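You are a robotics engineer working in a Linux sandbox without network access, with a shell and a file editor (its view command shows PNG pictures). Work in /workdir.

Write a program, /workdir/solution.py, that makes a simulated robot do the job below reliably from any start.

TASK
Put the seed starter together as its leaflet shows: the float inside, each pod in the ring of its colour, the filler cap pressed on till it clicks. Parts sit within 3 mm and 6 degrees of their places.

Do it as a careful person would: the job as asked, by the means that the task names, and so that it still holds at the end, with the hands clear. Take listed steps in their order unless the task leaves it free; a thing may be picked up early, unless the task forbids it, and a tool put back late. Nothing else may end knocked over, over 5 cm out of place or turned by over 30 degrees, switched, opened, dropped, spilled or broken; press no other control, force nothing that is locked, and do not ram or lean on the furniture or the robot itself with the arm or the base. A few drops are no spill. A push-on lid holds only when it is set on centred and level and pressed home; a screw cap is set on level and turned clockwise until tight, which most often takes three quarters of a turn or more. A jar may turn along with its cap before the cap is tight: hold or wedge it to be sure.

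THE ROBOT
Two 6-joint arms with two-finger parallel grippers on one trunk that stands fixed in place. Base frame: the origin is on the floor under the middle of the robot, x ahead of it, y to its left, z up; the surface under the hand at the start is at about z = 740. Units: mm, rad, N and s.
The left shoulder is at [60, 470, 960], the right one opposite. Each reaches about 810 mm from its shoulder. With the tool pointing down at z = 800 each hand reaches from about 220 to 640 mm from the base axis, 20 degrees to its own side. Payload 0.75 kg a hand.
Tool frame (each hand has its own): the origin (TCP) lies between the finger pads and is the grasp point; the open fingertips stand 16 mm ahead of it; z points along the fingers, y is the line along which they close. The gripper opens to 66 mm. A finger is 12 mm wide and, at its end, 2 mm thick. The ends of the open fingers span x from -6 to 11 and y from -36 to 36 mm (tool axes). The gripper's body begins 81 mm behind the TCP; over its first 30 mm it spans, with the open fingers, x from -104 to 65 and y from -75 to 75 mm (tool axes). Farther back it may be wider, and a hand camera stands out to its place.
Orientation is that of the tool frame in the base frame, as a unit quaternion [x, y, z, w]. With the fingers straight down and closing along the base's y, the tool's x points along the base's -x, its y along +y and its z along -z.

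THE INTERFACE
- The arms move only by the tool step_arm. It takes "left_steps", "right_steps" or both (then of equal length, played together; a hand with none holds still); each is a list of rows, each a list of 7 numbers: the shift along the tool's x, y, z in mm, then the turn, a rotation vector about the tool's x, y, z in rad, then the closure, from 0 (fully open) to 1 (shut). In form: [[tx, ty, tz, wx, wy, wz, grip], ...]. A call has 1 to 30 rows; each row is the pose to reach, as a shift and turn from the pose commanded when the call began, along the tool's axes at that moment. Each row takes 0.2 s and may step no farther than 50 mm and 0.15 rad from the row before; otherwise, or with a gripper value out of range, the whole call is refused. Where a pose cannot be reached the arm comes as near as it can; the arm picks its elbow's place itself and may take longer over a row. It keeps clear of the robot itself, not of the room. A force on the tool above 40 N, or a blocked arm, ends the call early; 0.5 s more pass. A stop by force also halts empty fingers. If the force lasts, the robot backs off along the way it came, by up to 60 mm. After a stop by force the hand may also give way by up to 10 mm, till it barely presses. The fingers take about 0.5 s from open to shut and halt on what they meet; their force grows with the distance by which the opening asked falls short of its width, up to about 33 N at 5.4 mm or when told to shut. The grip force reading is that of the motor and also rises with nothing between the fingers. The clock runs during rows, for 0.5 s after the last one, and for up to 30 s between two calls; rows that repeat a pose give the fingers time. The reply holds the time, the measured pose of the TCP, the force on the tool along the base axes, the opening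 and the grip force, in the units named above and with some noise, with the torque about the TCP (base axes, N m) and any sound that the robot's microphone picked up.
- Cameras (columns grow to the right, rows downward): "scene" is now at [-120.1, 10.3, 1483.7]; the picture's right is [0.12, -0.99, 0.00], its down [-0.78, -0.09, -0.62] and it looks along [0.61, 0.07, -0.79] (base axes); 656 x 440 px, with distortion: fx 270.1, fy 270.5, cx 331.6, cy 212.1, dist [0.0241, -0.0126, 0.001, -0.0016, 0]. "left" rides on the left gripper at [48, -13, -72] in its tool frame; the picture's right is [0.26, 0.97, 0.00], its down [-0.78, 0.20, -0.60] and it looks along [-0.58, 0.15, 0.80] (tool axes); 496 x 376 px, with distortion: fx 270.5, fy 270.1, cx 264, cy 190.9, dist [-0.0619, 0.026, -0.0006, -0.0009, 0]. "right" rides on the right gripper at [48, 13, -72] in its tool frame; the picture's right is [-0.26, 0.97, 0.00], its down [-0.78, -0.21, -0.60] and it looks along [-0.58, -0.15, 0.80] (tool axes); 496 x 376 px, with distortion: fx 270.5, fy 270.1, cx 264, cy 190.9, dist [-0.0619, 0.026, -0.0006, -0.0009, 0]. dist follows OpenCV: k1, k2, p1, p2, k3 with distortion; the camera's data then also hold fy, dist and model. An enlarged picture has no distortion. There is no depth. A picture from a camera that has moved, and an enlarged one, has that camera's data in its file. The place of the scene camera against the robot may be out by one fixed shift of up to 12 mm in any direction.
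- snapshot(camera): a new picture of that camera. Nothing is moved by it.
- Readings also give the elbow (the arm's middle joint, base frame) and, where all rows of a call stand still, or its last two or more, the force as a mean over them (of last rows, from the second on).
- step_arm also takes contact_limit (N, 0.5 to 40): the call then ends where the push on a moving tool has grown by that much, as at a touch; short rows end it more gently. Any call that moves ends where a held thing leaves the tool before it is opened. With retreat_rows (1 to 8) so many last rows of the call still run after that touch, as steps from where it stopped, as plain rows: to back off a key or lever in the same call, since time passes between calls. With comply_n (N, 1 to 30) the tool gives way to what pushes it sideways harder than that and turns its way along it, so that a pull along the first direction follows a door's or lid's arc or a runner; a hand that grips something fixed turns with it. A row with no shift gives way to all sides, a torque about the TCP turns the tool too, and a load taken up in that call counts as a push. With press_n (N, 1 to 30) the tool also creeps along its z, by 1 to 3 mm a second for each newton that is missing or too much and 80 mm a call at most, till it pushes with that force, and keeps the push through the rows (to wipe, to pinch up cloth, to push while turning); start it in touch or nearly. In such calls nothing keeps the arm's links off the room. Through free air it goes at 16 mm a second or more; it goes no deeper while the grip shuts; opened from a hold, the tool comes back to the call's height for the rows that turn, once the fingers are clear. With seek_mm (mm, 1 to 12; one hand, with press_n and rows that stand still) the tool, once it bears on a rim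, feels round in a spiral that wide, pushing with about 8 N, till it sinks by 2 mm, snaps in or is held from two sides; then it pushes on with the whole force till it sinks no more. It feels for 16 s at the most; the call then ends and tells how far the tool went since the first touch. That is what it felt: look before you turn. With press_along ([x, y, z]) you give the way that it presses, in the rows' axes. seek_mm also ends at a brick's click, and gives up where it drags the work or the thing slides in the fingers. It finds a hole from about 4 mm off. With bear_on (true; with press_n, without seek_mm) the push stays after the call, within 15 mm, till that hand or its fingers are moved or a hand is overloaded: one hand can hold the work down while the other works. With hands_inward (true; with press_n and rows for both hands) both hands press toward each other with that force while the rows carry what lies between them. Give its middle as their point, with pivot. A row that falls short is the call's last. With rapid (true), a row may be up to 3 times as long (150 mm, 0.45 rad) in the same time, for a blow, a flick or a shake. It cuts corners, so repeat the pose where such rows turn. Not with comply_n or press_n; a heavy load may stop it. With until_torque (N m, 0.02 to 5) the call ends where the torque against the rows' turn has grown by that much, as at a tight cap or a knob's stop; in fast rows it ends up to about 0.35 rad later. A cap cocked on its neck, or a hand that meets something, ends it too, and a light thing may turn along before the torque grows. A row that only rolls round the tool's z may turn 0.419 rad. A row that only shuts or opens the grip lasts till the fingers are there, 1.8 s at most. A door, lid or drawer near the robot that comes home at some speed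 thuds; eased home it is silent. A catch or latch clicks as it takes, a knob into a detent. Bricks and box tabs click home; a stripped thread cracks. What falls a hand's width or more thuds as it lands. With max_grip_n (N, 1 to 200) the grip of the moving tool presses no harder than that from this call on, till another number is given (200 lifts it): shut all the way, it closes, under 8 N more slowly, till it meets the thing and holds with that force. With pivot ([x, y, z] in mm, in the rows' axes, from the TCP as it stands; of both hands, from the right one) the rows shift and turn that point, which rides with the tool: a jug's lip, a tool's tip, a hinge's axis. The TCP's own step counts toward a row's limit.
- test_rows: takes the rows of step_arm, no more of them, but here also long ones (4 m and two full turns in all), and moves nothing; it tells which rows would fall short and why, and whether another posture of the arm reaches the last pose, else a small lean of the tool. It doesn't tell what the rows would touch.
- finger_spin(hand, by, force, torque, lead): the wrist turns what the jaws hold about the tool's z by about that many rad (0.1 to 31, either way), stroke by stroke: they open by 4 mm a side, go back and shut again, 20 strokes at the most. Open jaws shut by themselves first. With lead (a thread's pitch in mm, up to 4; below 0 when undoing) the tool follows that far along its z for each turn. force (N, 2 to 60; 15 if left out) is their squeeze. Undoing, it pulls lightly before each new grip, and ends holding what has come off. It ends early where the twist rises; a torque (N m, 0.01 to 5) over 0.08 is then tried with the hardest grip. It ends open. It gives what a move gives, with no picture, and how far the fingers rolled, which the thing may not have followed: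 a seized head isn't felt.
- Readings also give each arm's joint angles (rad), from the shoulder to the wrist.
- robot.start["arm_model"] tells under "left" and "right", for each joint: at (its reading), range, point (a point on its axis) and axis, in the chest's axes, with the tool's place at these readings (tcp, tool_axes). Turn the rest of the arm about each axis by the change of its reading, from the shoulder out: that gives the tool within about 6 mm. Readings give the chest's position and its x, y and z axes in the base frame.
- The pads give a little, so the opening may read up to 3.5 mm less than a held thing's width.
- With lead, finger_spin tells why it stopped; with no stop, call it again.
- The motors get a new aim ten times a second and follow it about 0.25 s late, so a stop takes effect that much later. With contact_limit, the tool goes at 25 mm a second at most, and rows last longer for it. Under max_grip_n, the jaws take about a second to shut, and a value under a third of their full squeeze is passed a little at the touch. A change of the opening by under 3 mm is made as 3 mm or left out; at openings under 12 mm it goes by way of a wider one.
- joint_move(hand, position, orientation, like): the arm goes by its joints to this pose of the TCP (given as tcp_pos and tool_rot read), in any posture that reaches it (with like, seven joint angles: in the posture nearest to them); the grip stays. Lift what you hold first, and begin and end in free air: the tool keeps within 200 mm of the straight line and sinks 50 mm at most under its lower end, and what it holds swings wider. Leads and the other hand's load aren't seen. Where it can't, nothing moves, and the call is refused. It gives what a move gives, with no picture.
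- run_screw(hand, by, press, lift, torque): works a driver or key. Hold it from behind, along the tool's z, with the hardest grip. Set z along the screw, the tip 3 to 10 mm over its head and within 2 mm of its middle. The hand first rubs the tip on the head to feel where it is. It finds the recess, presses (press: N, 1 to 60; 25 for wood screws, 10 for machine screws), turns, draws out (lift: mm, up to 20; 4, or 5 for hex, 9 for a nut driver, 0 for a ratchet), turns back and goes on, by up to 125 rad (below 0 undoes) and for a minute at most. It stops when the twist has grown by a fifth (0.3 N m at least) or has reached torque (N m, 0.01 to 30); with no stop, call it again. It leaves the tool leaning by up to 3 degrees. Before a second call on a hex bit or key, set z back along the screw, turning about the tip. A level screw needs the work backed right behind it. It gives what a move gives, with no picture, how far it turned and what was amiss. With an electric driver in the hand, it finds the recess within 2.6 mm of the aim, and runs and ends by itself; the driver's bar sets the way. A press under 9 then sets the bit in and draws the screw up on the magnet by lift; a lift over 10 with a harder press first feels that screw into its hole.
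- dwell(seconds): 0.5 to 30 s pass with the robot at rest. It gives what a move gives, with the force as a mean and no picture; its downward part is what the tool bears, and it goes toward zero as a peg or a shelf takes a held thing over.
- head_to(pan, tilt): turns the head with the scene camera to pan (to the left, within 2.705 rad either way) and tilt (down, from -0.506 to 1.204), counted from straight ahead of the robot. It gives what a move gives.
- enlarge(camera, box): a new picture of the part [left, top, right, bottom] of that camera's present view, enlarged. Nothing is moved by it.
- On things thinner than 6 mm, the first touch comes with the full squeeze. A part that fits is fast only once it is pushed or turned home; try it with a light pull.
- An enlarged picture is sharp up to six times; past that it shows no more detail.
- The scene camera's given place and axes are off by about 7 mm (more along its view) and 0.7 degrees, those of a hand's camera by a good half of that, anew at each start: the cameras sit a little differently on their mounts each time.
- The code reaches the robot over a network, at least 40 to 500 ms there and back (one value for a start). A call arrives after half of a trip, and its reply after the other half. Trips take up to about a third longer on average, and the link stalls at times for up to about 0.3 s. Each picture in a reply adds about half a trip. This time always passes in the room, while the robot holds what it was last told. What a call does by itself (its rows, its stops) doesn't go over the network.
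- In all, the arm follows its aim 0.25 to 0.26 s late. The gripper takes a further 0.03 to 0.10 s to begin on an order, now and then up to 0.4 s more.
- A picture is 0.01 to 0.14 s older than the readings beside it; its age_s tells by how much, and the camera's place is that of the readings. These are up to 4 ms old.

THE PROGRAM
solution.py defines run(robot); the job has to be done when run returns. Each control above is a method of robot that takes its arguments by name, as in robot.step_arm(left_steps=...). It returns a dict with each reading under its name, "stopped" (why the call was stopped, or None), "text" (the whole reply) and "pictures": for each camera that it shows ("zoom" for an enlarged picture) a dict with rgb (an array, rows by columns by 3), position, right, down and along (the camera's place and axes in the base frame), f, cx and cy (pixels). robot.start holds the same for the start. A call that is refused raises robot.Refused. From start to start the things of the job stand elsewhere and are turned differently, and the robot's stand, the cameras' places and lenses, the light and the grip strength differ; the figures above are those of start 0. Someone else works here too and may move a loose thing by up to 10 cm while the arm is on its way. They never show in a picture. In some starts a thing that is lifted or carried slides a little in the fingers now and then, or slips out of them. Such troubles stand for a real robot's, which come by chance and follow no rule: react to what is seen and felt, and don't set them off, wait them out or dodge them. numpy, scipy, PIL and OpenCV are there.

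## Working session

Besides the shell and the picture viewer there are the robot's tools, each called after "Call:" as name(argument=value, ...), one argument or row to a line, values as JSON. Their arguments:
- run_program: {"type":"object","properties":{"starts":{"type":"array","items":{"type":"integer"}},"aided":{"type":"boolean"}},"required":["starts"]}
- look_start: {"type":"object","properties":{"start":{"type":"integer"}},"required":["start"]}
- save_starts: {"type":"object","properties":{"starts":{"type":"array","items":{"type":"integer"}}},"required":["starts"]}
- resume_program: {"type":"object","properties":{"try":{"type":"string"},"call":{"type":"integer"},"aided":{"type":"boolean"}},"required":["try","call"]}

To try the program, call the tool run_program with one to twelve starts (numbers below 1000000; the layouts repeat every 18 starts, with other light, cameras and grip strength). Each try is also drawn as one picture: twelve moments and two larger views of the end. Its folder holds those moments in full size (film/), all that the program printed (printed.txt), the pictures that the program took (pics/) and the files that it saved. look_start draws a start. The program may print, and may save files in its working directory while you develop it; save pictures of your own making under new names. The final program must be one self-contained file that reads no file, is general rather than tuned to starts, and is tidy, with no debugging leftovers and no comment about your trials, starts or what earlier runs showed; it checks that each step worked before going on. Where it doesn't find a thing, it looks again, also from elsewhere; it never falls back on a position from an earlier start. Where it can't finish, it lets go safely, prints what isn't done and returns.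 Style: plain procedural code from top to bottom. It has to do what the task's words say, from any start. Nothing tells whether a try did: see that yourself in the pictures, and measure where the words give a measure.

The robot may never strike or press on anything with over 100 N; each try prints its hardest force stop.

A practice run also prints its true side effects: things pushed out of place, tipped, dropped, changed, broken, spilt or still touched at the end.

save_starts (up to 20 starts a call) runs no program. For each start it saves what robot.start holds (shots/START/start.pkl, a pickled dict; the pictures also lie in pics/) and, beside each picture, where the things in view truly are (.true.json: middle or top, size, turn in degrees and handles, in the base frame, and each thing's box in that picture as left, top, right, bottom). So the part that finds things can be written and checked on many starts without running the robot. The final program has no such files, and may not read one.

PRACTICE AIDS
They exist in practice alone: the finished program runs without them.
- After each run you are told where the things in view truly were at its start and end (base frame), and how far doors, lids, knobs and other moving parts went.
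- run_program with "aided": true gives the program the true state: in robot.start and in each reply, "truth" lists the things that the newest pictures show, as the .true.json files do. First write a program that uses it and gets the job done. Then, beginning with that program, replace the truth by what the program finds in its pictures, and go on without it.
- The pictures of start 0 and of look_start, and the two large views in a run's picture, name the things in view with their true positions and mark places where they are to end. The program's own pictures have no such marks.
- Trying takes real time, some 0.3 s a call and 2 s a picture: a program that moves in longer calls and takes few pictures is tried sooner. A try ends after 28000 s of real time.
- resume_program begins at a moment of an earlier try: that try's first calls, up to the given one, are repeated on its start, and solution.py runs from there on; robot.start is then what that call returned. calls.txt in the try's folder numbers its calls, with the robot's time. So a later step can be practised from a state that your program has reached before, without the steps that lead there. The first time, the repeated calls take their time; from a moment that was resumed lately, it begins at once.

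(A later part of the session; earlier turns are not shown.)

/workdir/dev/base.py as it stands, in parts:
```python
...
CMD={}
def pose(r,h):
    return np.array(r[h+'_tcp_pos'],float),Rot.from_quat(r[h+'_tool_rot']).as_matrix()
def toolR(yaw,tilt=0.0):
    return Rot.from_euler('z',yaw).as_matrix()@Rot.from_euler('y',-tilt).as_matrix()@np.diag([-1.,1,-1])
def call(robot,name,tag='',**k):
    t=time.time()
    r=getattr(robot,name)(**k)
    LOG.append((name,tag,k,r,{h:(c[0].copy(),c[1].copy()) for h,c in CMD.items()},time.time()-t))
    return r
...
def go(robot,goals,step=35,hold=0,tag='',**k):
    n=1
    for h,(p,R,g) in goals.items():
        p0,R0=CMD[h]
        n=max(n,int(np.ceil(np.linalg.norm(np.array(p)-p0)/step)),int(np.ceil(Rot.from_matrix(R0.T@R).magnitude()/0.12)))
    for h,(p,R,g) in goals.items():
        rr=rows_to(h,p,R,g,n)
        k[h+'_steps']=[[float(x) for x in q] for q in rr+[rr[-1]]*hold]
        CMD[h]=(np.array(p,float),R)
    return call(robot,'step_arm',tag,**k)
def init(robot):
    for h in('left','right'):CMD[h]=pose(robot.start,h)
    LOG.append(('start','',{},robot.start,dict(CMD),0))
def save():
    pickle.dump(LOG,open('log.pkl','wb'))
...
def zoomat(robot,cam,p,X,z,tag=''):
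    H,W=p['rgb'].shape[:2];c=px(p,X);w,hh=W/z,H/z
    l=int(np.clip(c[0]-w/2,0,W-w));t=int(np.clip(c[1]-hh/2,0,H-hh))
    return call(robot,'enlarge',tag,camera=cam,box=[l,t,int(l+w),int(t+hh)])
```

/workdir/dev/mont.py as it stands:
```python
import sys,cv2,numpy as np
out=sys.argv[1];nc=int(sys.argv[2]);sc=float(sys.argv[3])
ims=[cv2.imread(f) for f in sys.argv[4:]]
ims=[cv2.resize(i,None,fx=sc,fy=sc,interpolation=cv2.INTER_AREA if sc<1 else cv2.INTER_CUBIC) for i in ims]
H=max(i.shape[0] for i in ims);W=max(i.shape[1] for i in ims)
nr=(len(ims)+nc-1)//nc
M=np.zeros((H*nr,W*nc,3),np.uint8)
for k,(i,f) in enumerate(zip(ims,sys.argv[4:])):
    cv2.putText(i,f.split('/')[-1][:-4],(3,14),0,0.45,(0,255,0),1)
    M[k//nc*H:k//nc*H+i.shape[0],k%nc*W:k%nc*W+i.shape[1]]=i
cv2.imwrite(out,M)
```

View /workdir/pics/a.png

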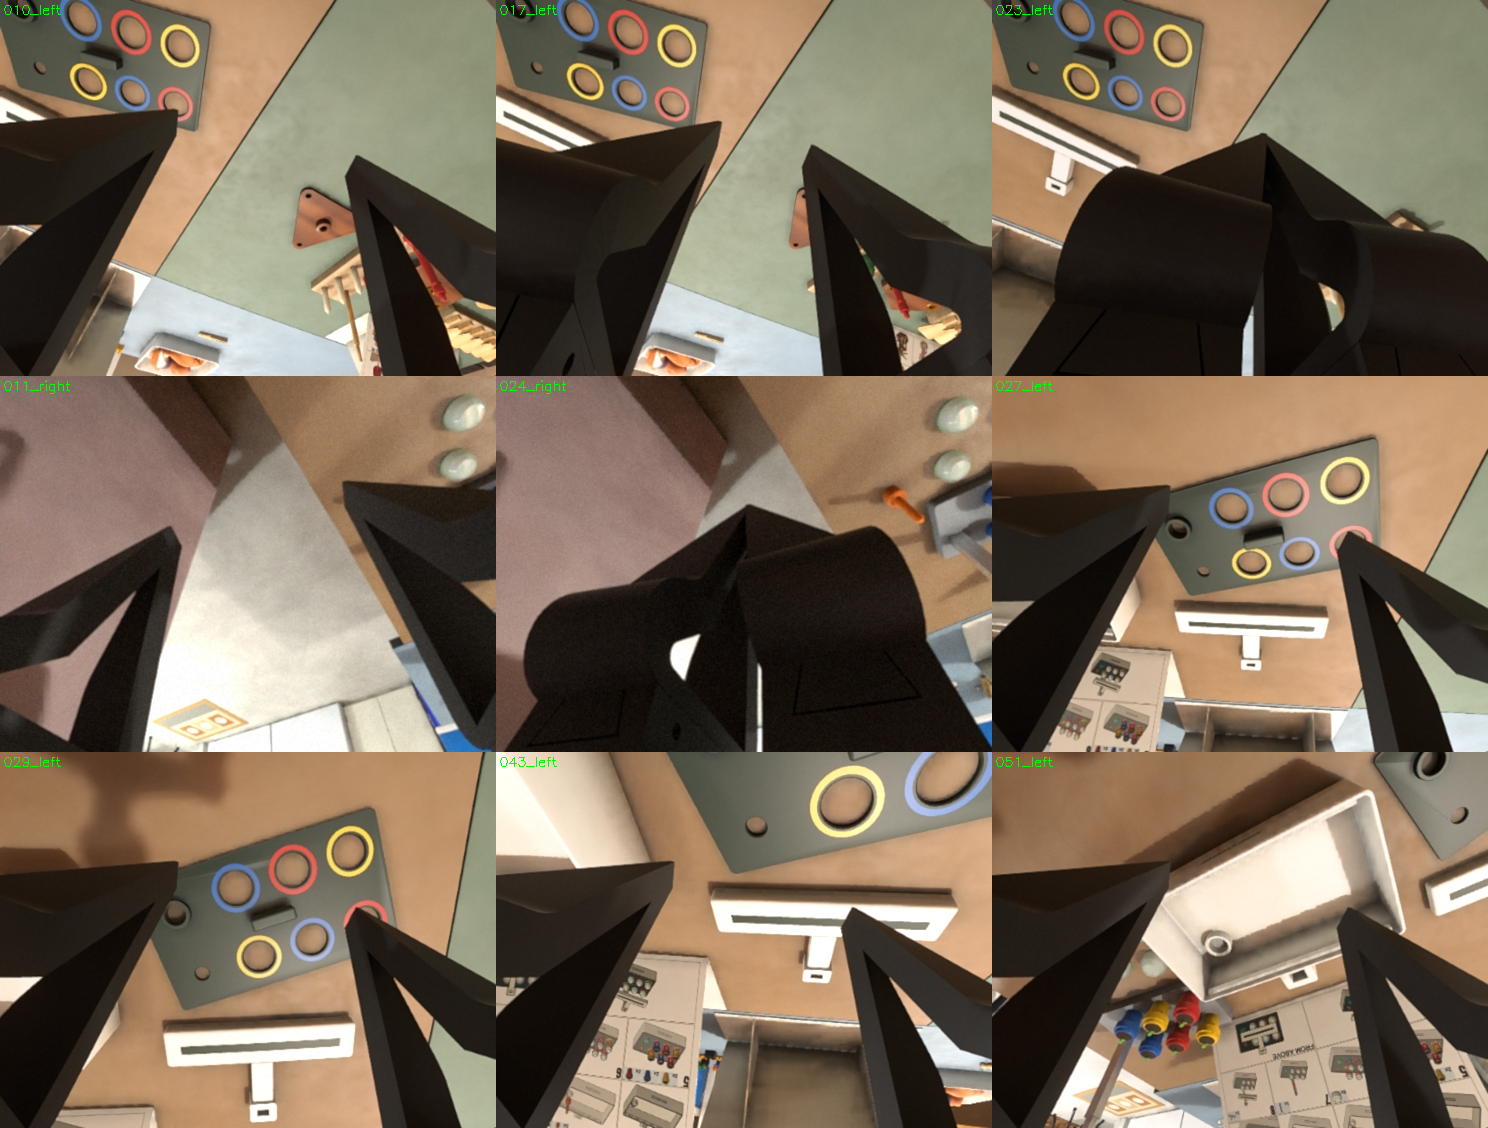

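View /workdir/pics/b.png

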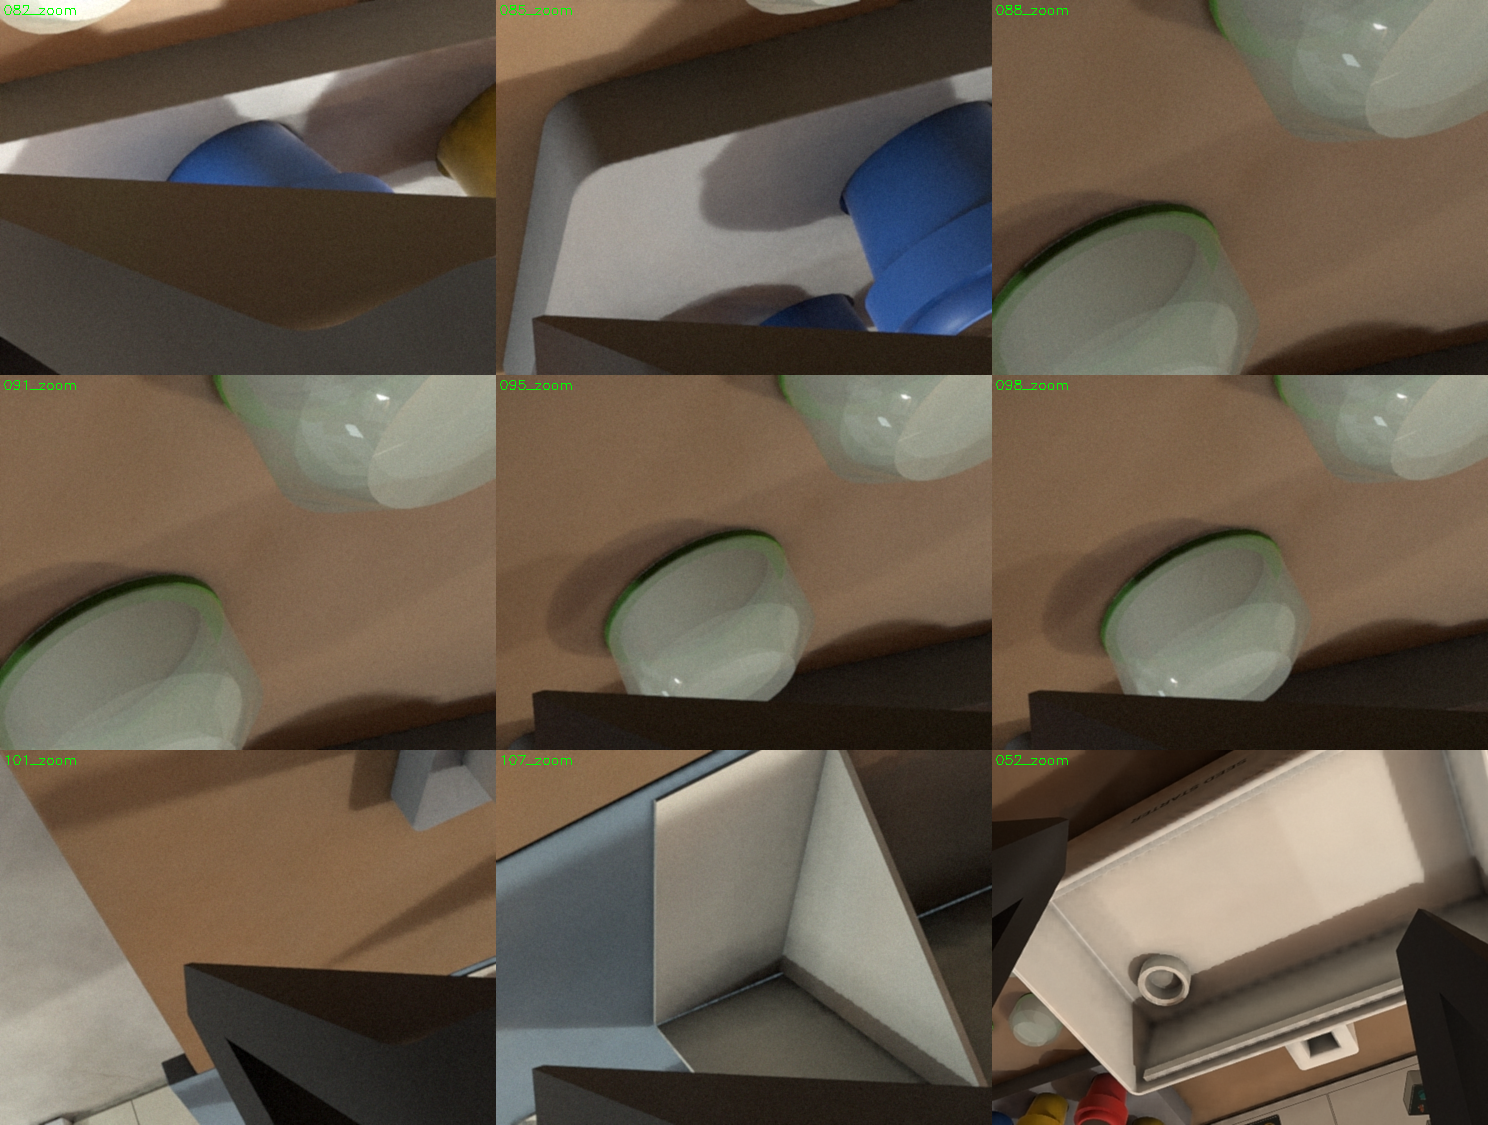

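```bash
cd /workdir; cat > /tmp/l.py <<'E'
import pickle,numpy as np,sys
from scipy.spatial.transform import Rotation as Rot
np.set_printoptions(suppress=True,precision=1,linewidth=200)
L=pickle.load(open(sys.argv[1],'rb'))
for i,(n,tag,k,r,C,t) in enumerate(L):
    if n!='step_arm':continue
    for h in('left','right'):
        if h+'_steps' in k:
            p=np.array(r[h+'_tcp_pos']);R=Rot.from_quat(r[h+'_tool_rot']).as_matrix()
            print(i,tag,h,len(k[h+'_steps']),r['clock'],C[h][0],p-C[h][0],np.degrees(Rot.from_matrix(R@C[h][1].T).as_rotvec()),r[h+'_contact_force'],r[h+'_finger_gap'],r[h+'_gripper_force'],round(t,1),[x for x in r['text'].split('\n') if not x.startswith(('clock','left_','right_','chest','head','left joints','right joints'))])
E
python3 /tmp/l.py runs/004_start0/log.pkl
```

```text
1  left 14 3.4 [ 300.  560. 1080.] [-2.7 -1.1 -4.6] [-1.1  0.1  0.3] [-3.8, -0.6, -3.7] 66.0 0.1 1.5 []
1  right 14 3.4 [ 300. -560. 1080.] [-1.1  0.9 -4. ] [ 0.6 -0.1 -0.1] [-2.5, 1.3, -3.1] 66.0 0.1 1.5 []
9 fing left 4 6.8 [ 300.  560. 1080.] [-2.7 -0.5 -4.5] [-1.1  0.2  0.2] [-3.1, -1.5, -2.9] 66.0 0.1 0.6 []
9 fing right 4 6.8 [ 300. -560. 1080.] [-1.   1.  -3.9] [ 0.7 -0.1 -0.1] [-4.2, 1.7, -3.1] 66.0 0.1 0.6 []
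12 fing left 4 8.6 [ 300.  560. 1080.] [-2.7 -0.4 -4.5] [-1.3  0.   0.2] [-1.9, -1.5, -2.5] 50.0 0.1 0.7 []
12 fing right 4 8.6 [ 300. -560. 1080.] [-1.   1.2 -3.9] [ 0.8  0.2 -0.1] [-2.6, 2.0, -2.5] 50.0 0.1 0.7 []
15 fing left 4 10.5 [ 300.  560. 1080.] [-2.7 -0.4 -4.5] [-1.3  0.   0.2] [-0.3, -0.2, -0.9] 33.0 0.1 0.7 []
15 fing right 4 10.5 [ 300. -560. 1080.] [-0.9  1.3 -3.9] [1.1 0.1 0.1] [-1.9, 1.1, -2.7] 33.0 0.0 0.7 []
18 fing left 4 12.3 [ 300.  560. 1080.] [-2.7 -0.4 -4.5] [-1.3  0.   0.2] [-1.2, -1.1, -1.6] 17.0 0.0 0.7 []
18 fing right 4 12.3 [ 300. -560. 1080.] [-0.9  1.3 -3.9] [1.1 0.1 0.1] [-1.1, 1.2, -1.7] 17.0 0.0 0.7 []
21 fing left 4 14.4 [ 300.  560. 1080.] [-2.7 -0.4 -4.5] [-1.3  0.   0.2] [-0.9, -0.6, -1.9] 0.0 26.0 0.8 []
21 fing right 4 14.4 [ 300. -560. 1080.] [-0.9  1.3 -3.9] [ 1.  -0.   0.1] [-2.5, 1.6, -2.4] 0.0 25.1 0.8 []
24 deck left 9 17.1 [325.2 371.2 963.3] [-1.9  1.2  3.2] [-1.2 -0.5  0.3] [0.7, 0.2, 3.3] 66.0 0.0 1.0 []
26 deck left 6 19.0 [418.1 351.5 963.7] [-3.4 -0.3  1.5] [-0.5 -0.2 -0.2] [-6.9, 1.3, -1.4] 66.0 0.1 0.8 []
28 deck left 8 21.3 [292.7 383.5 898.8] [-0.2 -0.6 -1.2] [-0.7  0.5  0.3] [6.0, -1.9, -0.3] 66.0 0.0 1.0 []
30 deck left 9 23.8 [365.9 302.1 937.7] [-2.   2.7 -0.8] [-0.2 -0.1 -0. ] [-4.4, 3.4, -1.7] 66.0 0.0 1.0 []
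32 deck left 14 27.4 [366.2 440.2 937.7] [ 0.9 -2.2 -4.9] [-0.7  0.5  0.2] [6.9, 0.1, 0.3] 66.0 0.1 1.4 []
34 deck left 9 29.9 [423.6 363.6 863.8] [-1.5  0.2 -0.8] [-0.7  0.1 -0.2] [-5.7, 2.0, -0.8] 66.0 0.0 1.0 []
36 lamp left 6 31.8 [513.1 296.8 938.7] [-0.7 -2.  -1.8] [-0.5  0.5  0.1] [-4.5, 2.3, -0.5] 66.0 0.0 0.9 []
38 lamp left 5 33.5 [465.8 312.  899.8] [ 1.  -1.2 -6.2] [-0.2  1.   0.2] [7.6, -2.1, -1.9] 66.0 0.1 0.7 []
40 lamp left 9 36.0 [542.2 232.5 921.7] [-0.4  1.2  1.6] [-0.4  0.  -0. ] [-9.6, 4.3, -1.7] 66.0 0.0 1.2 []
42 lamp left 14 39.6 [533.6 383.4 899.7] [-1.  -1.7 -7.9] [-0.6  1.3 -0. ] [6.7, -0.3, -1.3] 66.0 0.0 1.7 []
44 tank left 12 42.7 [ 393.8  100.7 1009.3] [-5.1  1.7  2.7] [-0.2  0.1 -0.5] [-6.3, 7.6, -3.1] 66.0 0.1 1.4 []
47 tank left 5 44.6 [353.4 140.3 964.7] [ 0.9  0.9 -2.7] [0.4 0.5 0.2] [6.2, -5.1, 0.0] 66.0 0.0 0.8 []
50 tank left 9 47.2 [394.4  20.6 983.7] [2.  0.8 3.7] [-0.4 -0.3 -0.3] [-2.9, 4.3, -0.5] 66.0 0.1 1.1 []
53 tank left 13 50.7 [447.3 169.6 959.4] [-0.6 -0.7 -7.5] [0.5 1.  0.2] [6.1, -4.4, -0.3] 66.0 0.0 1.4 []
56  left 15 54.5 [ 300.  560. 1080.] [-2.1 -1.  -8.8] [-1.6  0.5 -0.3] [-0.6, 0.1, -3.6] 66.0 0.1 1.7 []
57  right 11 56.6 [ 330. -200. 1050.] [ -11.3 -172.2   11.2] [ -0.    0.7 -27.6] [3.1, 0.4, -0.1] 66.0 0.0 1.1 ['the right upper arm leant on something, up to 38 N', 'stops so far: 1', 'stopped in row 8 (right hand): the arm was blocked; the commanded pose is now the measured one']
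58 tank right 8 58.9 [ 399.3  -31.3 1009.3] [  58.4 -226.1   16.4] [  0.1   0.3 -28. ] [-6.5, -3.4, -3.5] 66.0 0.0 1.2 ['stops so far: 1']
61 tank right 5 60.7 [362.3 -74.1 964.7] [  42.7 -204.4   11.1] [ -0.3   0.9 -27.7] [6.5, 3.0, 0.2] 66.0 0.1 0.8 ['stops so far: 1']
64 tank right 9 63.4 [393.3  48.6 983.7] [  96.5 -232.3   13.8] [ -0.1   0.3 -27.8] [-8.7, -7.6, -3.0] 66.0 0.0 1.2 ['stops so far: 1']
67 tank right 13 66.9 [458.3 -95.5 959.4] [  21.6 -243.6    5.1] [ -0.4   1.5 -27.7] [8.2, 2.1, 1.2] 66.0 0.0 1.6 ['stops so far: 1']
70 pod right 10 69.8 [ 502.4 -205.5  898.3] [ -35.4 -249.9    8. ] [  0.2   1.5 -27.5] [5.1, 0.2, -0.3] 66.0 0.1 1.1 ['stops so far: 1']
73 pod right 5 71.7 [ 532.  -198.1  838.7] [ -34.8 -263.6   15.8] [  0.5   0.2 -27.6] [-0.2, 0.3, 3.0] 66.0 0.0 0.8 ['stops so far: 1']
76 dome right 8 73.7 [ 334.1 -259.8  806.2] [  91.8 -192.7   29.9] [ -0.1   1.4 -32.4] [5.0, 0.8, -3.4] 66.0 0.0 0.8 ["right hand out of reach, approached as far as the arm can: row 3 (row 3: the arm can't take that pose from this posture; short by 34.0 mm and 0.017 rad)", 'stops so far: 1']
79 dome right 9 74.7 [ 388.7 -221.1  862.1] [  37.1 -231.2  -25.1] [ 15.2 -42.6 -30.9] [5.9, 0.7, -3.4] 66.0 0.2 0.4 ["right hand out of reach, approached as far as the arm can: row 1 (row 1: the arm can't take that pose from this posture; short by 13.0 mm and 0.105 rad)", 'stops so far: 1']
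82 cap right 7 75.8 [ 324.8 -349.9  857.1] [ 101.1 -102.1  -20.1] [  9.9 -43.7 -17.5] [5.0, 2.1, -4.0] 66.0 0.1 0.6 ["right hand out of reach, approached as far as the arm can: row 1 (row 1: the arm can't take that pose from this posture; short by 25.0 mm and 0.035 rad)", 'stops so far: 1']
85 cap right 8 76.8 [ 293.1 -366.8  795.7] [132.8 -85.3  41.3] [  1.4  -4.3 -18.7] [4.1, 1.0, -3.3] 66.0 0.1 0.4 ["right hand out of reach, approached as far as the arm can: row 1 (row 1: the arm can't take that pose from this posture; short by 11.0 mm and 0.122 rad)", 'stops so far: 1']
88 float right 6 79.3 [ 393.6 -430.1  866. ] [  96.  -116.9   41.9] [  1.9  -4.3 -18.5] [-3.4, -0.3, 1.0] 66.0 0.0 0.9 ['stops so far: 1']
91 post right 6 81.3 [ 479.1 -377.   961.3] [ 100.1 -148.4   52.8] [  1.9  -4.3 -18.6] [-6.4, 0.0, -3.4] 66.0 0.0 0.8 ['stops so far: 1']
93 post right 5 83.1 [ 565.4 -376.1  990.8] [  95.5 -173.4   59.6] [  1.7  -4.2 -18.6] [-9.4, 1.0, -3.8] 66.0 0.1 0.8 ['stops so far: 1']
96 post right 8 85.5 [ 585.  -425.6  990.8] [  79. -180.   60.] [  1.7  -4.1 -18.8] [-11.3, 3.3, -4.3] 66.0 0.1 1.0 ['stops so far: 1']
```

```bash
cd /workdir; python3 - <<'E'
import pickle
L=pickle.load(open('runs/004_start0/log.pkl','rb'))
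print(L[57][3]['text']); print(repr(L[57][3]['stopped'])); print(L[57][3].keys())
for i in (58,73,76,79,82): print(i,L[i][3]['right_joint angles'],L[i][3]['right_tcp_pos'],L[i][3]['stopped'])
E
ls runs/004_start0/film; python3 dev/mont.py pics/a.png 2 1.0 runs/004_start0/film/0[6789]*.png
```

```text
clock: 56.6
left_tcp_pos: [297.5, 559.3, 1071.6]
left_tool_rot: [-0.148, 0.989, -0.013, -0.007]
left_contact_force: [-2.0, -0.7, -2.1]
left_moment: [0.14, -0.11, 0.02]
left_finger_gap: 66.0
left_gripper_force: 0.0
left_joint angles: [-0.375, -0.333, 0.0, 1.878, 0.021, 1.618, -0.079]
left_elbow: [21.0, 454.9, 1263.2]
right_tcp_pos: [318.7, -372.2, 1061.2]
right_tool_rot: [-0.109, 0.994, 0.002, -0.006]
right_contact_force: [3.1, 0.4, -0.1]
right_moment: [0.01, -0.08, 0.01]
right_finger_gap: 66.0
right_gripper_force: 0.0
right_joint angles: [0.356, -0.267, 0.0, 1.852, 0.005, 1.567, 0.138]
right_elbow: [40.0, -478.2, 1265.1]
right joints allow a turn about the tool's z of: [2.793, -3.142]
the right upper arm leant on something, up to 38 N
chest position: [-0.1, -0.0, 960.1]
chest axes: [[1.0, 0.0, 0.0], [0.0, 1.0, 0.0], [0.0, 0.0, 1.0]]
head pan, tilt: [0.002, 0.852]
stops so far: 1
stopped in row 8 (right hand): the arm was blocked; the commanded pose is now the measured one
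'stopped in row 8 (right hand): the arm was blocked; the commanded pose is now the measured one'
dict_keys(['stopped', 'text', 'clock', 'left_tcp_pos', 'left_tool_rot', 'left_contact_force', 'left_moment', 'left_finger_gap', 'left_gripper_force', 'left_joint angles', 'left_elbow', 'right_tcp_pos', 'right_tool_rot', 'right_contact_force', 'right_moment', 'right_finger_gap', 'right_gripper_force', 'right_joint angles', 'right_elbow', "right joints allow a turn about the tool's z of", 'the right upper arm leant on something, up to 38 N', 'chest position', 'chest axes', 'head pan, tilt', 'stops so far', 'stopped in row 8 (right hand)', 'truth', 'pictures'])
58 [0.489, 0.323, 0.0, 1.25, 0.005, 1.574, 0.117] [457.7, -257.4, 1025.7] None
73 [0.012, 0.215, 0.0, 2.185, 0.108, 0.145, -0.112] [497.2, -461.7, 854.5] None
76 [0.044, 0.103, 0.0, 2.445, 0.421, 0.019, -0.422] [425.9, -452.5, 836.1] None
79 [0.044, 0.099, 0.0, 2.447, 0.438, 0.019, -0.44] [425.8, -452.3, 837.0] None
82 [0.044, 0.099, 0.0, 2.447, 0.536, 0.021, -0.546] [425.9, -452.0, 837.0] None
00_0s.png
01_5s.png
02_17s.png
03_24s.png
04_30s.png
05_36s.png
06_51s.png
07_57s.png
08_63s.png
09_70s.png
10_81s.png
11_86s.png
```

View /workdir/pics/a.png

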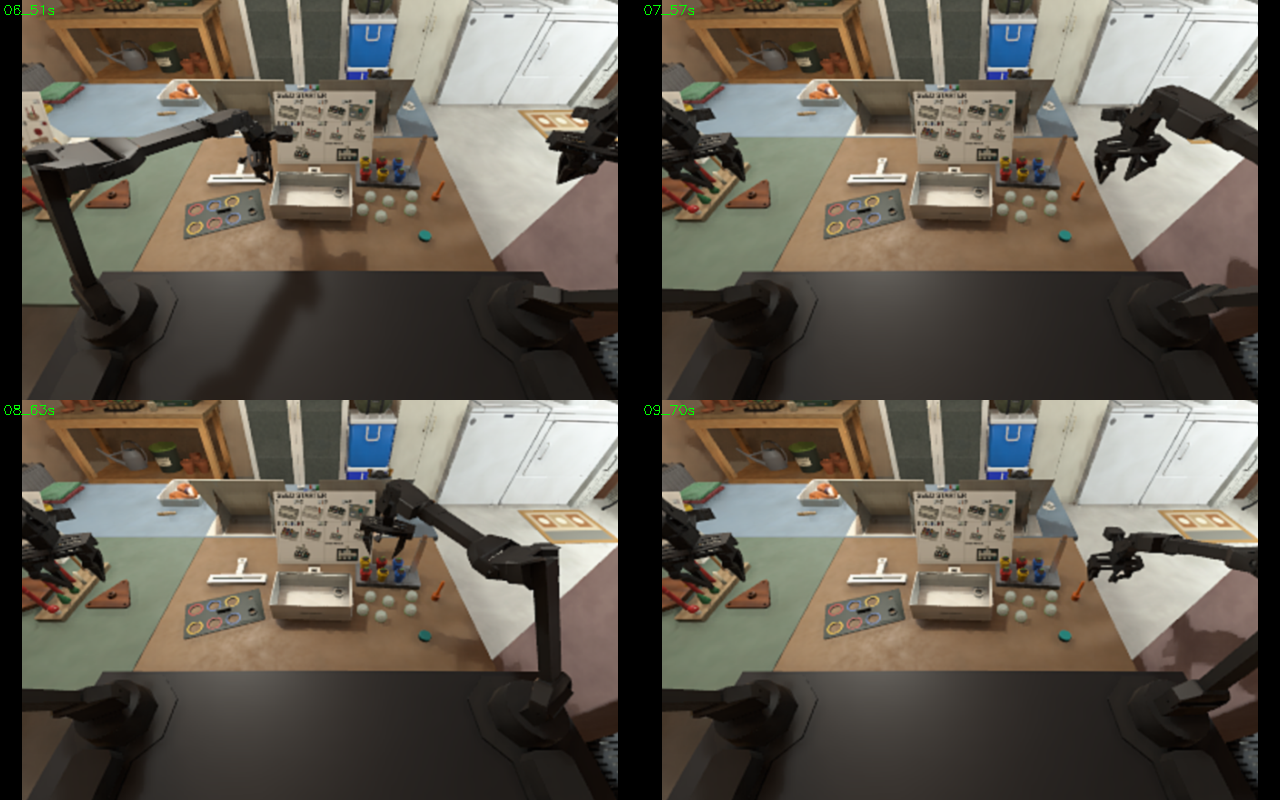

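```bash
cd /workdir; python3 - <<'E'
s=open('dev/base.py').read()
s=s.replace("""    return call(robot,'step_arm',tag,**k)
""","""    r=call(robot,'step_arm',tag,**k)
    ex=[x for x in r['text'].split('\\n') if not x.startswith(('clock','left_','right_','chest','head','left joints','right joints','stops so'))]
    if ex:print(tag,ex)
    if r['stopped']:
        for h in goals:CMD[h]=pose(r,h)
    return r
""")
open('dev/base.py','w').write(s)
E
cat > dev/e3.py <<'E'
def run(robot):
    init(robot)
    go(robot,{'left':([300,560,1080],toolR(0.3),0),'right':([300,-560,1080],toolR(-0.3),0)})
    for pan,t in((-1.6,0.3),(-2.3,0.5),(1.6,0.3)):
        call(robot,'head_to',pan=pan,tilt=t);call(robot,'snapshot',camera='scene')
    call(robot,'head_to',pan=0,tilt=0.85)
    for step in(35,25,15):
        go(robot,{'right':([330,-200,1050],toolR(0.7),0)},step=step,tag=f'a{step}')
        go(robot,{'right':([300,-560,1080],toolR(-0.3),0)},step=step,tag=f'b{step}')
    # side walls of the tank
    go(robot,{'left':([400,300,950],toolR(0),0),'right':([400,-300,950],toolR(0),0)},step=20)
    go(robot,{'left':([470,184,870],toolR(0),0.3),'right':([460,-103,870],toolR(0),0.3)},step=20,hold=2)
    s=call(robot,'snapshot',camera='scene')['pictures']['scene'];zoomat(robot,'scene',s,(480,39,820),4)
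    go(robot,{'left':([470,184,822],toolR(0),0.3),'right':([460,-103,822],toolR(0),0.3)},step=10,hold=2)
    zoomat(robot,'scene',s,(480,39,820),4)
    r=go(robot,{h:(*CMD[h],1) for h in CMD},hold=3);print(r['text'])
    r=go(robot,{'left':([330,184,822],toolR(0),1),'right':([320,-103,822],toolR(0),1)},step=10,hold=2);print(r['text'])
    zoomat(robot,'scene',s,(400,39,820),4)
    r=go(robot,{h:(*CMD[h],0.3) for h in CMD},hold=3)
    r=go(robot,{h:(CMD[h][0]+[0,0,100],CMD[h][1],0.3) for h in CMD},step=20)
    s=call(robot,'snapshot',camera='scene')
    save()
E
cat dev/base.py dev/e3.py > solution.py
```

```text
(no output)
```

Call:
run_program(
  starts=[0],
  aided=true,
)

```text
start 0: the program ran to its end; ended at 47 s after 26 calls; force stops 0; side effects: none; picture: runs/005_start0/film.png
truly, at the start (base frame, mm): seed starter tank middle [515.0, 39.0, 782.0], turned -92.0 degrees; level float middle [514.0, -439.0, 790.0], turned -103.0 degrees; grow deck middle [448.0, 371.0, 754.0], turned -72.0 degrees; red seed pod middle [667.0, -244.0, 785.0], turned -94.0 degrees; pod dome middle [453.0, -148.0, 755.0], turned -92.0 degrees; blue seed pod middle [594.0, -306.0, 785.0], turned -94.0 degrees; pod dome middle [423.0, -213.0, 755.0], turned -98.0 degrees; yellow seed pod middle [672.0, -176.0, 785.0], turned -94.0 degrees; pod dome middle [452.0, -328.0, 755.0], turned -94.0 degrees; yellow seed pod middle [599.0, -238.0, 785.0], turned -94.0 degrees; pod dome middle [518.0, -185.0, 755.0], turned -90.0 degrees; red seed pod middle [604.0, -171.0, 785.0], turned -94.0 degrees; pod dome middle [495.0, -252.0, 755.0], turned -86.0 degrees; blue seed pod middle [662.0, -311.0, 785.0], turned -94.0 degrees; pod dome middle [520.0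, -348.0, 755.0], turned -89.0 degrees; lamp post middle [643.0, -374.0, 847.0], turned -94.0 degrees
truly, at the end (base frame, mm): seed starter tank middle [379.0, 36.0, 782.0], turned -91.0 degrees; level float middle [514.0, -439.0, 790.0], turned -103.0 degrees; grow deck middle [448.0, 371.0, 754.0], turned -72.0 degrees; red seed pod middle [667.0, -244.0, 785.0], turned -94.0 degrees; pod dome middle [453.0, -148.0, 755.0], turned -92.0 degrees; blue seed pod middle [594.0, -306.0, 785.0], turned -94.0 degrees; pod dome middle [423.0, -213.0, 755.0], turned -98.0 degrees; yellow seed pod middle [672.0, -176.0, 785.0], turned -94.0 degrees; pod dome middle [452.0, -328.0, 755.0], turned -94.0 degrees; yellow seed pod middle [599.0, -238.0, 785.0], turned -94.0 degrees; pod dome middle [518.0, -185.0, 755.0], turned -90.0 degrees; red seed pod middle [604.0, -171.0, 785.0], turned -94.0 degrees; pod dome middle [495.0, -252.0, 755.0], turned -86.0 degrees; blue seed pod middle [662.0, -311.0, 785.0], turned -94.0 degrees; pod dome middle [520.0, -348.0, 755.0], turned -89.0 degrees; lamp post middle [643.0, -374.0, 847.0], turned -94.0 degrees
ped in row 7 (right hand): the arm was blocked; the commanded pose is now the measured one']
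a25 ['the right upper arm leant on something, up to 22 N', 'stopped in row 9 (right hand): the arm was blocked; the commanded pose is now the measured one']
b25 ['the right upper arm leant on something, up to 7 N']
a15 ['the right upper arm leant on something, up to 33 N', 'stopped in row 14 (right hand): the arm was blocked (upper arm on something outside); the commanded pose is now the measured one']
b15 ['the right upper arm leant on something, up to 17 N']
clock: 38.6
left_tcp_pos: [471.5, 185.5, 823.8]
left_tool_rot: [0.009, 1.0, -0.002, 0.0]
left_contact_force: [0.4, 2.1, 5.5]
left_mean force: [1.07, 0.58, 3.71]
left_moment: [0.24, 0.21, -0.28]
left_finger_gap: 4.0
left_gripper_force: 33.2
left_joint angles: [0.604, 0.667, 0.0, 1.374, 0.005, 1.1, 0.583]
left_elbow: [250.9, 337.9, 1159.1]
right_tcp_pos: [462.5, -102.8, 825.3]
right_tool_rot: [-0.003, 1.0, -0.002, 0.001]
right_contact_force: [-0.3, 0.2, 5.7]
right_mean force: [0.18, 0.16, 5.53]
right_moment: [0.0, -0.02, 0.03]
right_finger_gap: 3.8
right_gripper_force: 33.3
right_joint angles: [0.742, 0.824, 0.0, 1.07, -0.003, 1.25, 0.737]
right_elbow: [251.9, -294.0, 1119.9]
left joints allow a turn about the tool's z of: [3.665, -2.443]
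right joints allow a turn about the tool's z of: [2.269, -3.665]
chest position: [-0.2, -0.0, 960.1]
chest axes: [[1.0, 0.0, 0.0001], [0.0, 1.0, 0.0001], [-0.0001, -0.0001, 1.0]]
head pan, tilt: [0.002, 0.848]
stops so far: 3
clock: 42.4
left_tcp_pos: [329.6, 183.9, 814.3]
left_tool_rot: [0.012, 1.0, 0.006, -0.005]
left_contact_force: [6.5, -6.0, 0.1]
left_mean force: [6.66, -6.31, 0.13]
left_moment: [0.36, 0.01, -0.22]
left_finger_gap: 3.8
left_gripper_force: 32.7
left_joint angles: [0.815, 0.401, 0.0, 1.895, 0.0, 0.862, 0.792]
left_elbow: [177.9, 344.9, 1213.1]
right_tcp_pos: [324.9, -104.7, 817.0]
right_tool_rot: [-0.007, 1.0, -0.004, 0.0]
right_contact_force: [6.4, 7.1, -0.7]
right_mean force: [6.16, 6.68, 0.34]
right_moment: [0.11, 0.14, 0.15]
right_finger_gap: 3.8
right_gripper_force: 33.5
right_joint angles: [0.946, 0.541, 0.0, 1.632, -0.005, 0.977, 0.932]
right_elbow: [180.1, -303.1, 1187.1]
left joints allow a turn about the tool's z of: [3.84, -2.094]
right joints allow a turn about the tool's z of: [2.094, -4.014]
chest position: [-0.0, -0.0, 960.1]
chest axes: [[1.0, 0.0, -0.0001], [0.0, 1.0, 0.0], [0.0001, 0.0, 1.0]]
head pan, tilt: [0.002, 0.848]
stops so far: 3
```

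```bash
cd /workdir; P=runs/005_start0/pics; ls $P/*.png; python3 dev/mont.py pics/a.png 3 0.8 $(ls $P/*scene.png | sed -n 2,4p) $P/*zoom.png; python3 /tmp/l.py runs/005_start0/log.pkl | cut -c1-150
```

```text
runs/005_start0/pics/000_left.png
runs/005_start0/pics/000_right.png
runs/005_start0/pics/000_scene.png
runs/005_start0/pics/004_scene.png
runs/005_start0/pics/006_scene.png
runs/005_start0/pics/008_scene.png
runs/005_start0/pics/021_scene.png
runs/005_start0/pics/022_zoom.png
runs/005_start0/pics/024_zoom.png
runs/005_start0/pics/028_zoom.png
runs/005_start0/pics/031_scene.png
1  left 14 3.4 [ 300.  560. 1080.] [-2.7 -1.1 -4.6] [-1.1  0.1  0.3] [-3.8, -0.6, -3.7] 66.0 0.1 1.3 []
1  right 14 3.4 [ 300. -560. 1080.] [-1.1  0.9 -4. ] [ 0.6 -0.1 -0.1] [-2.5, 1.3, -3.1] 66.0 0.1 1.3 []
9 a35 right 11 15.3 [ 330. -200. 1050.] [ -17.4 -199.4   15.3] [  0.4   0.6 -32.3] [2.7, 1.2, 1.0] 66.0 0.1 0.8 ['the right upper arm leant on somethi
10 b35 right 5 16.9 [ 300. -560. 1080.] [-4.   1.6 -3.1] [ 0.3 -0.1 -0.1] [-3.8, 0.6, -3.0] 66.0 0.1 0.6 ['stops so far: 1']
11 a25 right 15 19.3 [ 330. -200. 1050.] [ -17.4 -197.9   16.7] [ -0.1   0.5 -31.5] [2.7, 0.8, 1.2] 66.0 0.0 1.2 ['the right upper arm leant on someth
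12 b25 right 7 21.3 [ 300. -560. 1080.] [-2.8  0.9 -0.6] [ 0.2 -0.   0.1] [-3.4, 1.2, -3.5] 66.0 0.0 0.8 ['the right upper arm leant on something, up 
13 a15 right 25 24.6 [ 330. -200. 1050.] [ -17.6 -199.6   15.7] [ -0.4   0.1 -32. ] [2.3, 0.4, 0.8] 66.0 0.2 1.4 ['the right upper arm leant on someth
14 b15 right 11 27.4 [ 300. -560. 1080.] [-1.7  1.1 -2.8] [ 0.5 -0.2  0.2] [-3.9, 2.5, -4.1] 66.0 0.1 1.5 ['the right upper arm leant on something, up
15  left 16 31.2 [400. 300. 950.] [-5.3  2.7 -1.9] [-0.3  0.6  0.1] [-4.4, 2.3, -0.5] 66.0 0.1 1.5 ['stops so far: 3']
15  right 16 31.2 [ 400. -300.  950.] [-1.5  0.   0.1] [-0.1  0.3  0. ] [-4.6, -1.9, -0.6] 66.0 0.1 1.5 ['stops so far: 3']
16  left 14 34.6 [470. 184. 870.] [-1.   0.3 -1.4] [-0.3  0.5  0.1] [-7.1, 5.4, -0.9] 46.0 0.1 1.5 ['stops so far: 3']
16  right 14 34.6 [ 460. -103.  870.] [-0.4 -0.8 -1. ] [-0.2  0.1  0. ] [-7.1, -7.0, -1.8] 46.0 0.1 1.5 ['stops so far: 3']
19  left 7 36.8 [470. 184. 822.] [ 0.8 -1.7  4.5] [-0.6  0.2  0.2] [1.0, 0.4, 2.1] 46.0 0.0 0.8 ['stops so far: 3']
19  right 7 36.8 [ 460. -103.  822.] [1.9 1.9 5. ] [ 0.1 -0.2  0. ] [1.0, 1.0, 1.4] 46.0 0.1 0.8 ['stops so far: 3']
21  left 4 38.6 [470. 184. 822.] [1.5 1.5 1.8] [-0.2  0.  -1. ] [0.4, 2.1, 5.5] 4.0 33.2 1.3 ['stops so far: 3']
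21  right 4 38.6 [ 460. -103.  822.] [2.5 0.2 3.3] [-0.2 -0.1  0.3] [-0.3, 0.2, 5.7] 3.8 33.3 1.3 ['stops so far: 3']
22  left 16 42.4 [330. 184. 822.] [-0.4 -0.1 -7.7] [ 0.7  0.6 -1.4] [6.5, -6.0, 0.1] 3.8 32.7 3.1 ['stops so far: 3']
22  right 16 42.4 [ 320. -103.  822.] [ 4.9 -1.7 -5. ] [-0.5  0.   0.8] [6.4, 7.1, -0.7] 3.8 33.5 3.1 ['stops so far: 3']
24  left 4 45.1 [330. 184. 822.] [-0.2 -0.2 -7.7] [ 0.6  0.6 -1.6] [2.2, -2.1, 0.6] 46.6 0.1 1.6 ['stops so far: 3']
24  right 4 45.1 [ 320. -103.  822.] [ 4.5 -1.3 -5.1] [-0.6  0.2  1. ] [-1.5, -1.7, -0.4] 45.8 0.0 1.6 ['stops so far: 3']
25  left 5 46.7 [330. 184. 922.] [-1.9  0.5 -9. ] [0.7 1.  0. ] [-0.4, -0.2, -4.6] 46.6 0.1 0.8 ['stops so far: 3']
25  right 5 46.7 [ 320. -103.  922.] [ -0.5  -4.6 -13.1] [-1.6  0.6 -0.1] [0.7, 0.5, -4.0] 45.8 0.0 0.8 ['stops so far: 3']
```

View /workdir/pics/a.png

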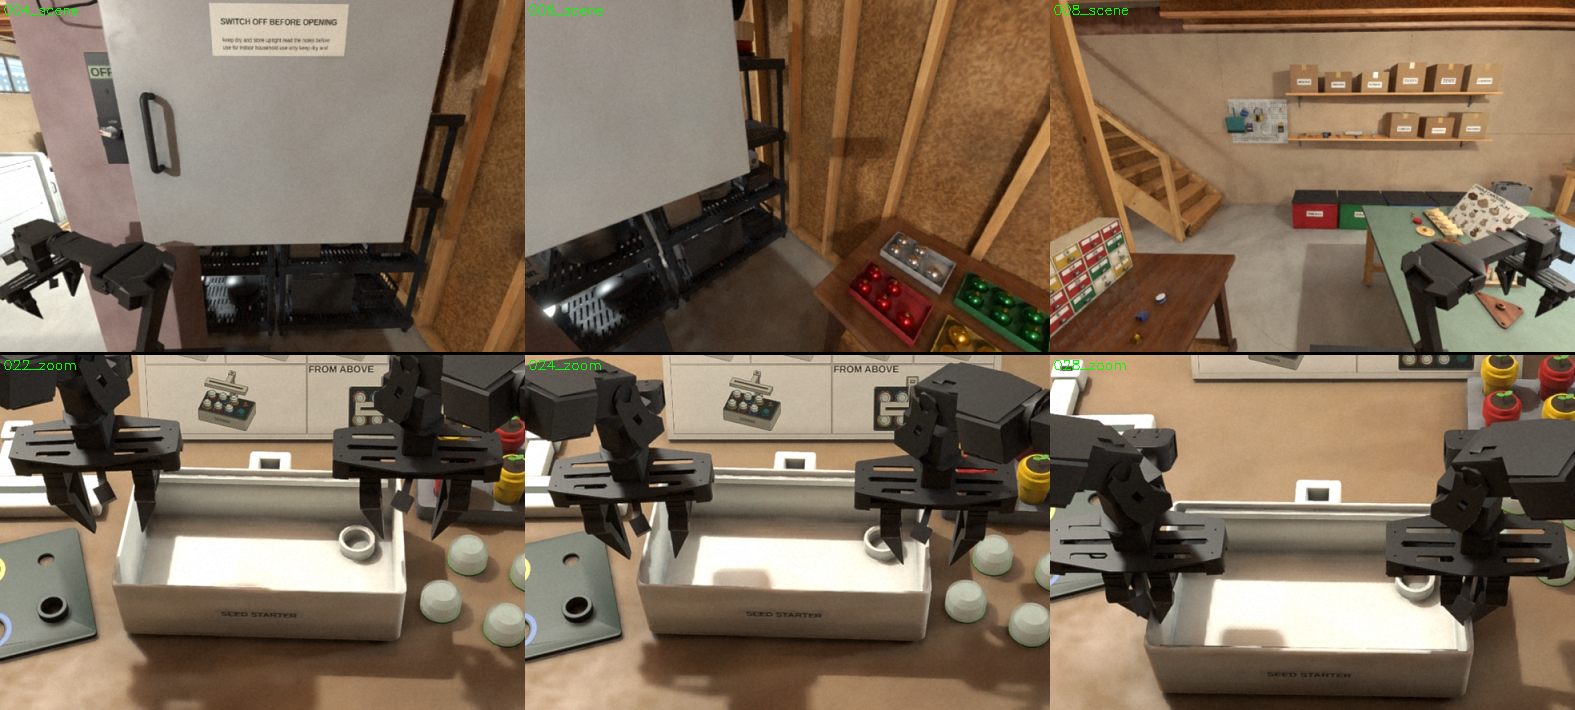

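```bash
cd /workdir; cat > dev/util.py <<'E'
import pickle,numpy as np,cv2
from scipy.spatial.transform import Rotation as Rot
np.set_printoptions(suppress=True,precision=2,linewidth=200)
def pics(log):
    out=[];last=None
    for i,(n,tag,k,r,C,t) in enumerate(pickle.load(open(log,'rb'))):
        if 'left_tcp_pos' in r:last=r
        for c,p in r['pictures'].items():
            out.append(dict(p,i=i,tag=tag,cam=k.get('camera',c),zoom=c=='zoom',read=last))
    return out
def Rc(p):
    M=np.array([p['right'],p['down'],p['along']]).T
    u,s,v=np.linalg.svd(M);return u@v
def proj(p,X):
    d=(np.asarray(X,float)-p['position'])@Rc(p)
    x=d[...,0]/d[...,2];y=d[...,1]/d[...,2]
    if 'dist' in p:
        k1,k2,p1,p2,k3=p['dist'];r=x*x+y*y;f=1+k1*r+k2*r*r
        x,y=x*f+2*p1*x*y+p2*(r+2*x*x),y*f+p1*(r+2*y*y)+2*p2*x*y
    return np.stack([x*p['f']+p['cx'],y*p.get('fy',p['f'])+p['cy']],-1)
def rect(p,O,U,V,ur,vr,s,grid=10):
    u=np.arange(ur[0],ur[1],1/s);v=np.arange(vr[1],vr[0],-1/s)
    X=np.array(O)+u[None,:,None]*np.array(U)+v[:,None,None]*np.array(V)
    q=proj(p,X).astype(np.float32)
    im=cv2.remap(p['rgb'][...,::-1].copy(),q[...,0],q[...,1],cv2.INTER_CUBIC)
    o=im.copy()
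    for a in range(int(np.ceil(ur[0]/grid))*grid,int(ur[1]),grid):
        x=int(round((a-ur[0])*s));cv2.line(o,(x,0),(x,len(v)),(255,255,0),1)
        if a%(2*grid)==0:cv2.putText(im,str(a),(x+1,10),0,0.4,(0,0,255),1);cv2.putText(o,str(a),(x+1,10),0,0.4,(0,0,255),1)
    for a in range(int(np.ceil(vr[0]/grid))*grid,int(vr[1]),grid):
        y=int(round((vr[1]-a)*s));cv2.line(o,(0,y),(len(u),y),(255,255,0),1)
        if a%(2*grid)==0:cv2.putText(im,str(a),(0,y-1),0,0.4,(0,0,255),1);cv2.putText(o,str(a),(0,y-1),0,0.4,(0,0,255),1)
    return cv2.addWeighted(im,0.75,o,0.25,0)
E
cat > /tmp/r.py <<'E'
import sys;sys.path.insert(0,'dev')
from util import *
P=pics('runs/004_start0/log.pkl')
Z=[p for p in P if p['cam']=='scene' and p['zoom']]
def ax(y):
    a=np.radians(y);return [np.cos(a),np.sin(a),0],[-np.sin(a),np.cos(a),0]
a=rect(Z[2],[448,371,746],*ax(-72),(-160,160),(-100,100),4)
b=rect(Z[1],[496,39,825],*ax(-92),(-160,160),(-100,135),4)
cv2.imwrite('pics/a.png',np.vstack([a,b]))
E
python3 /tmp/r.py
```

```text
(no output)
```

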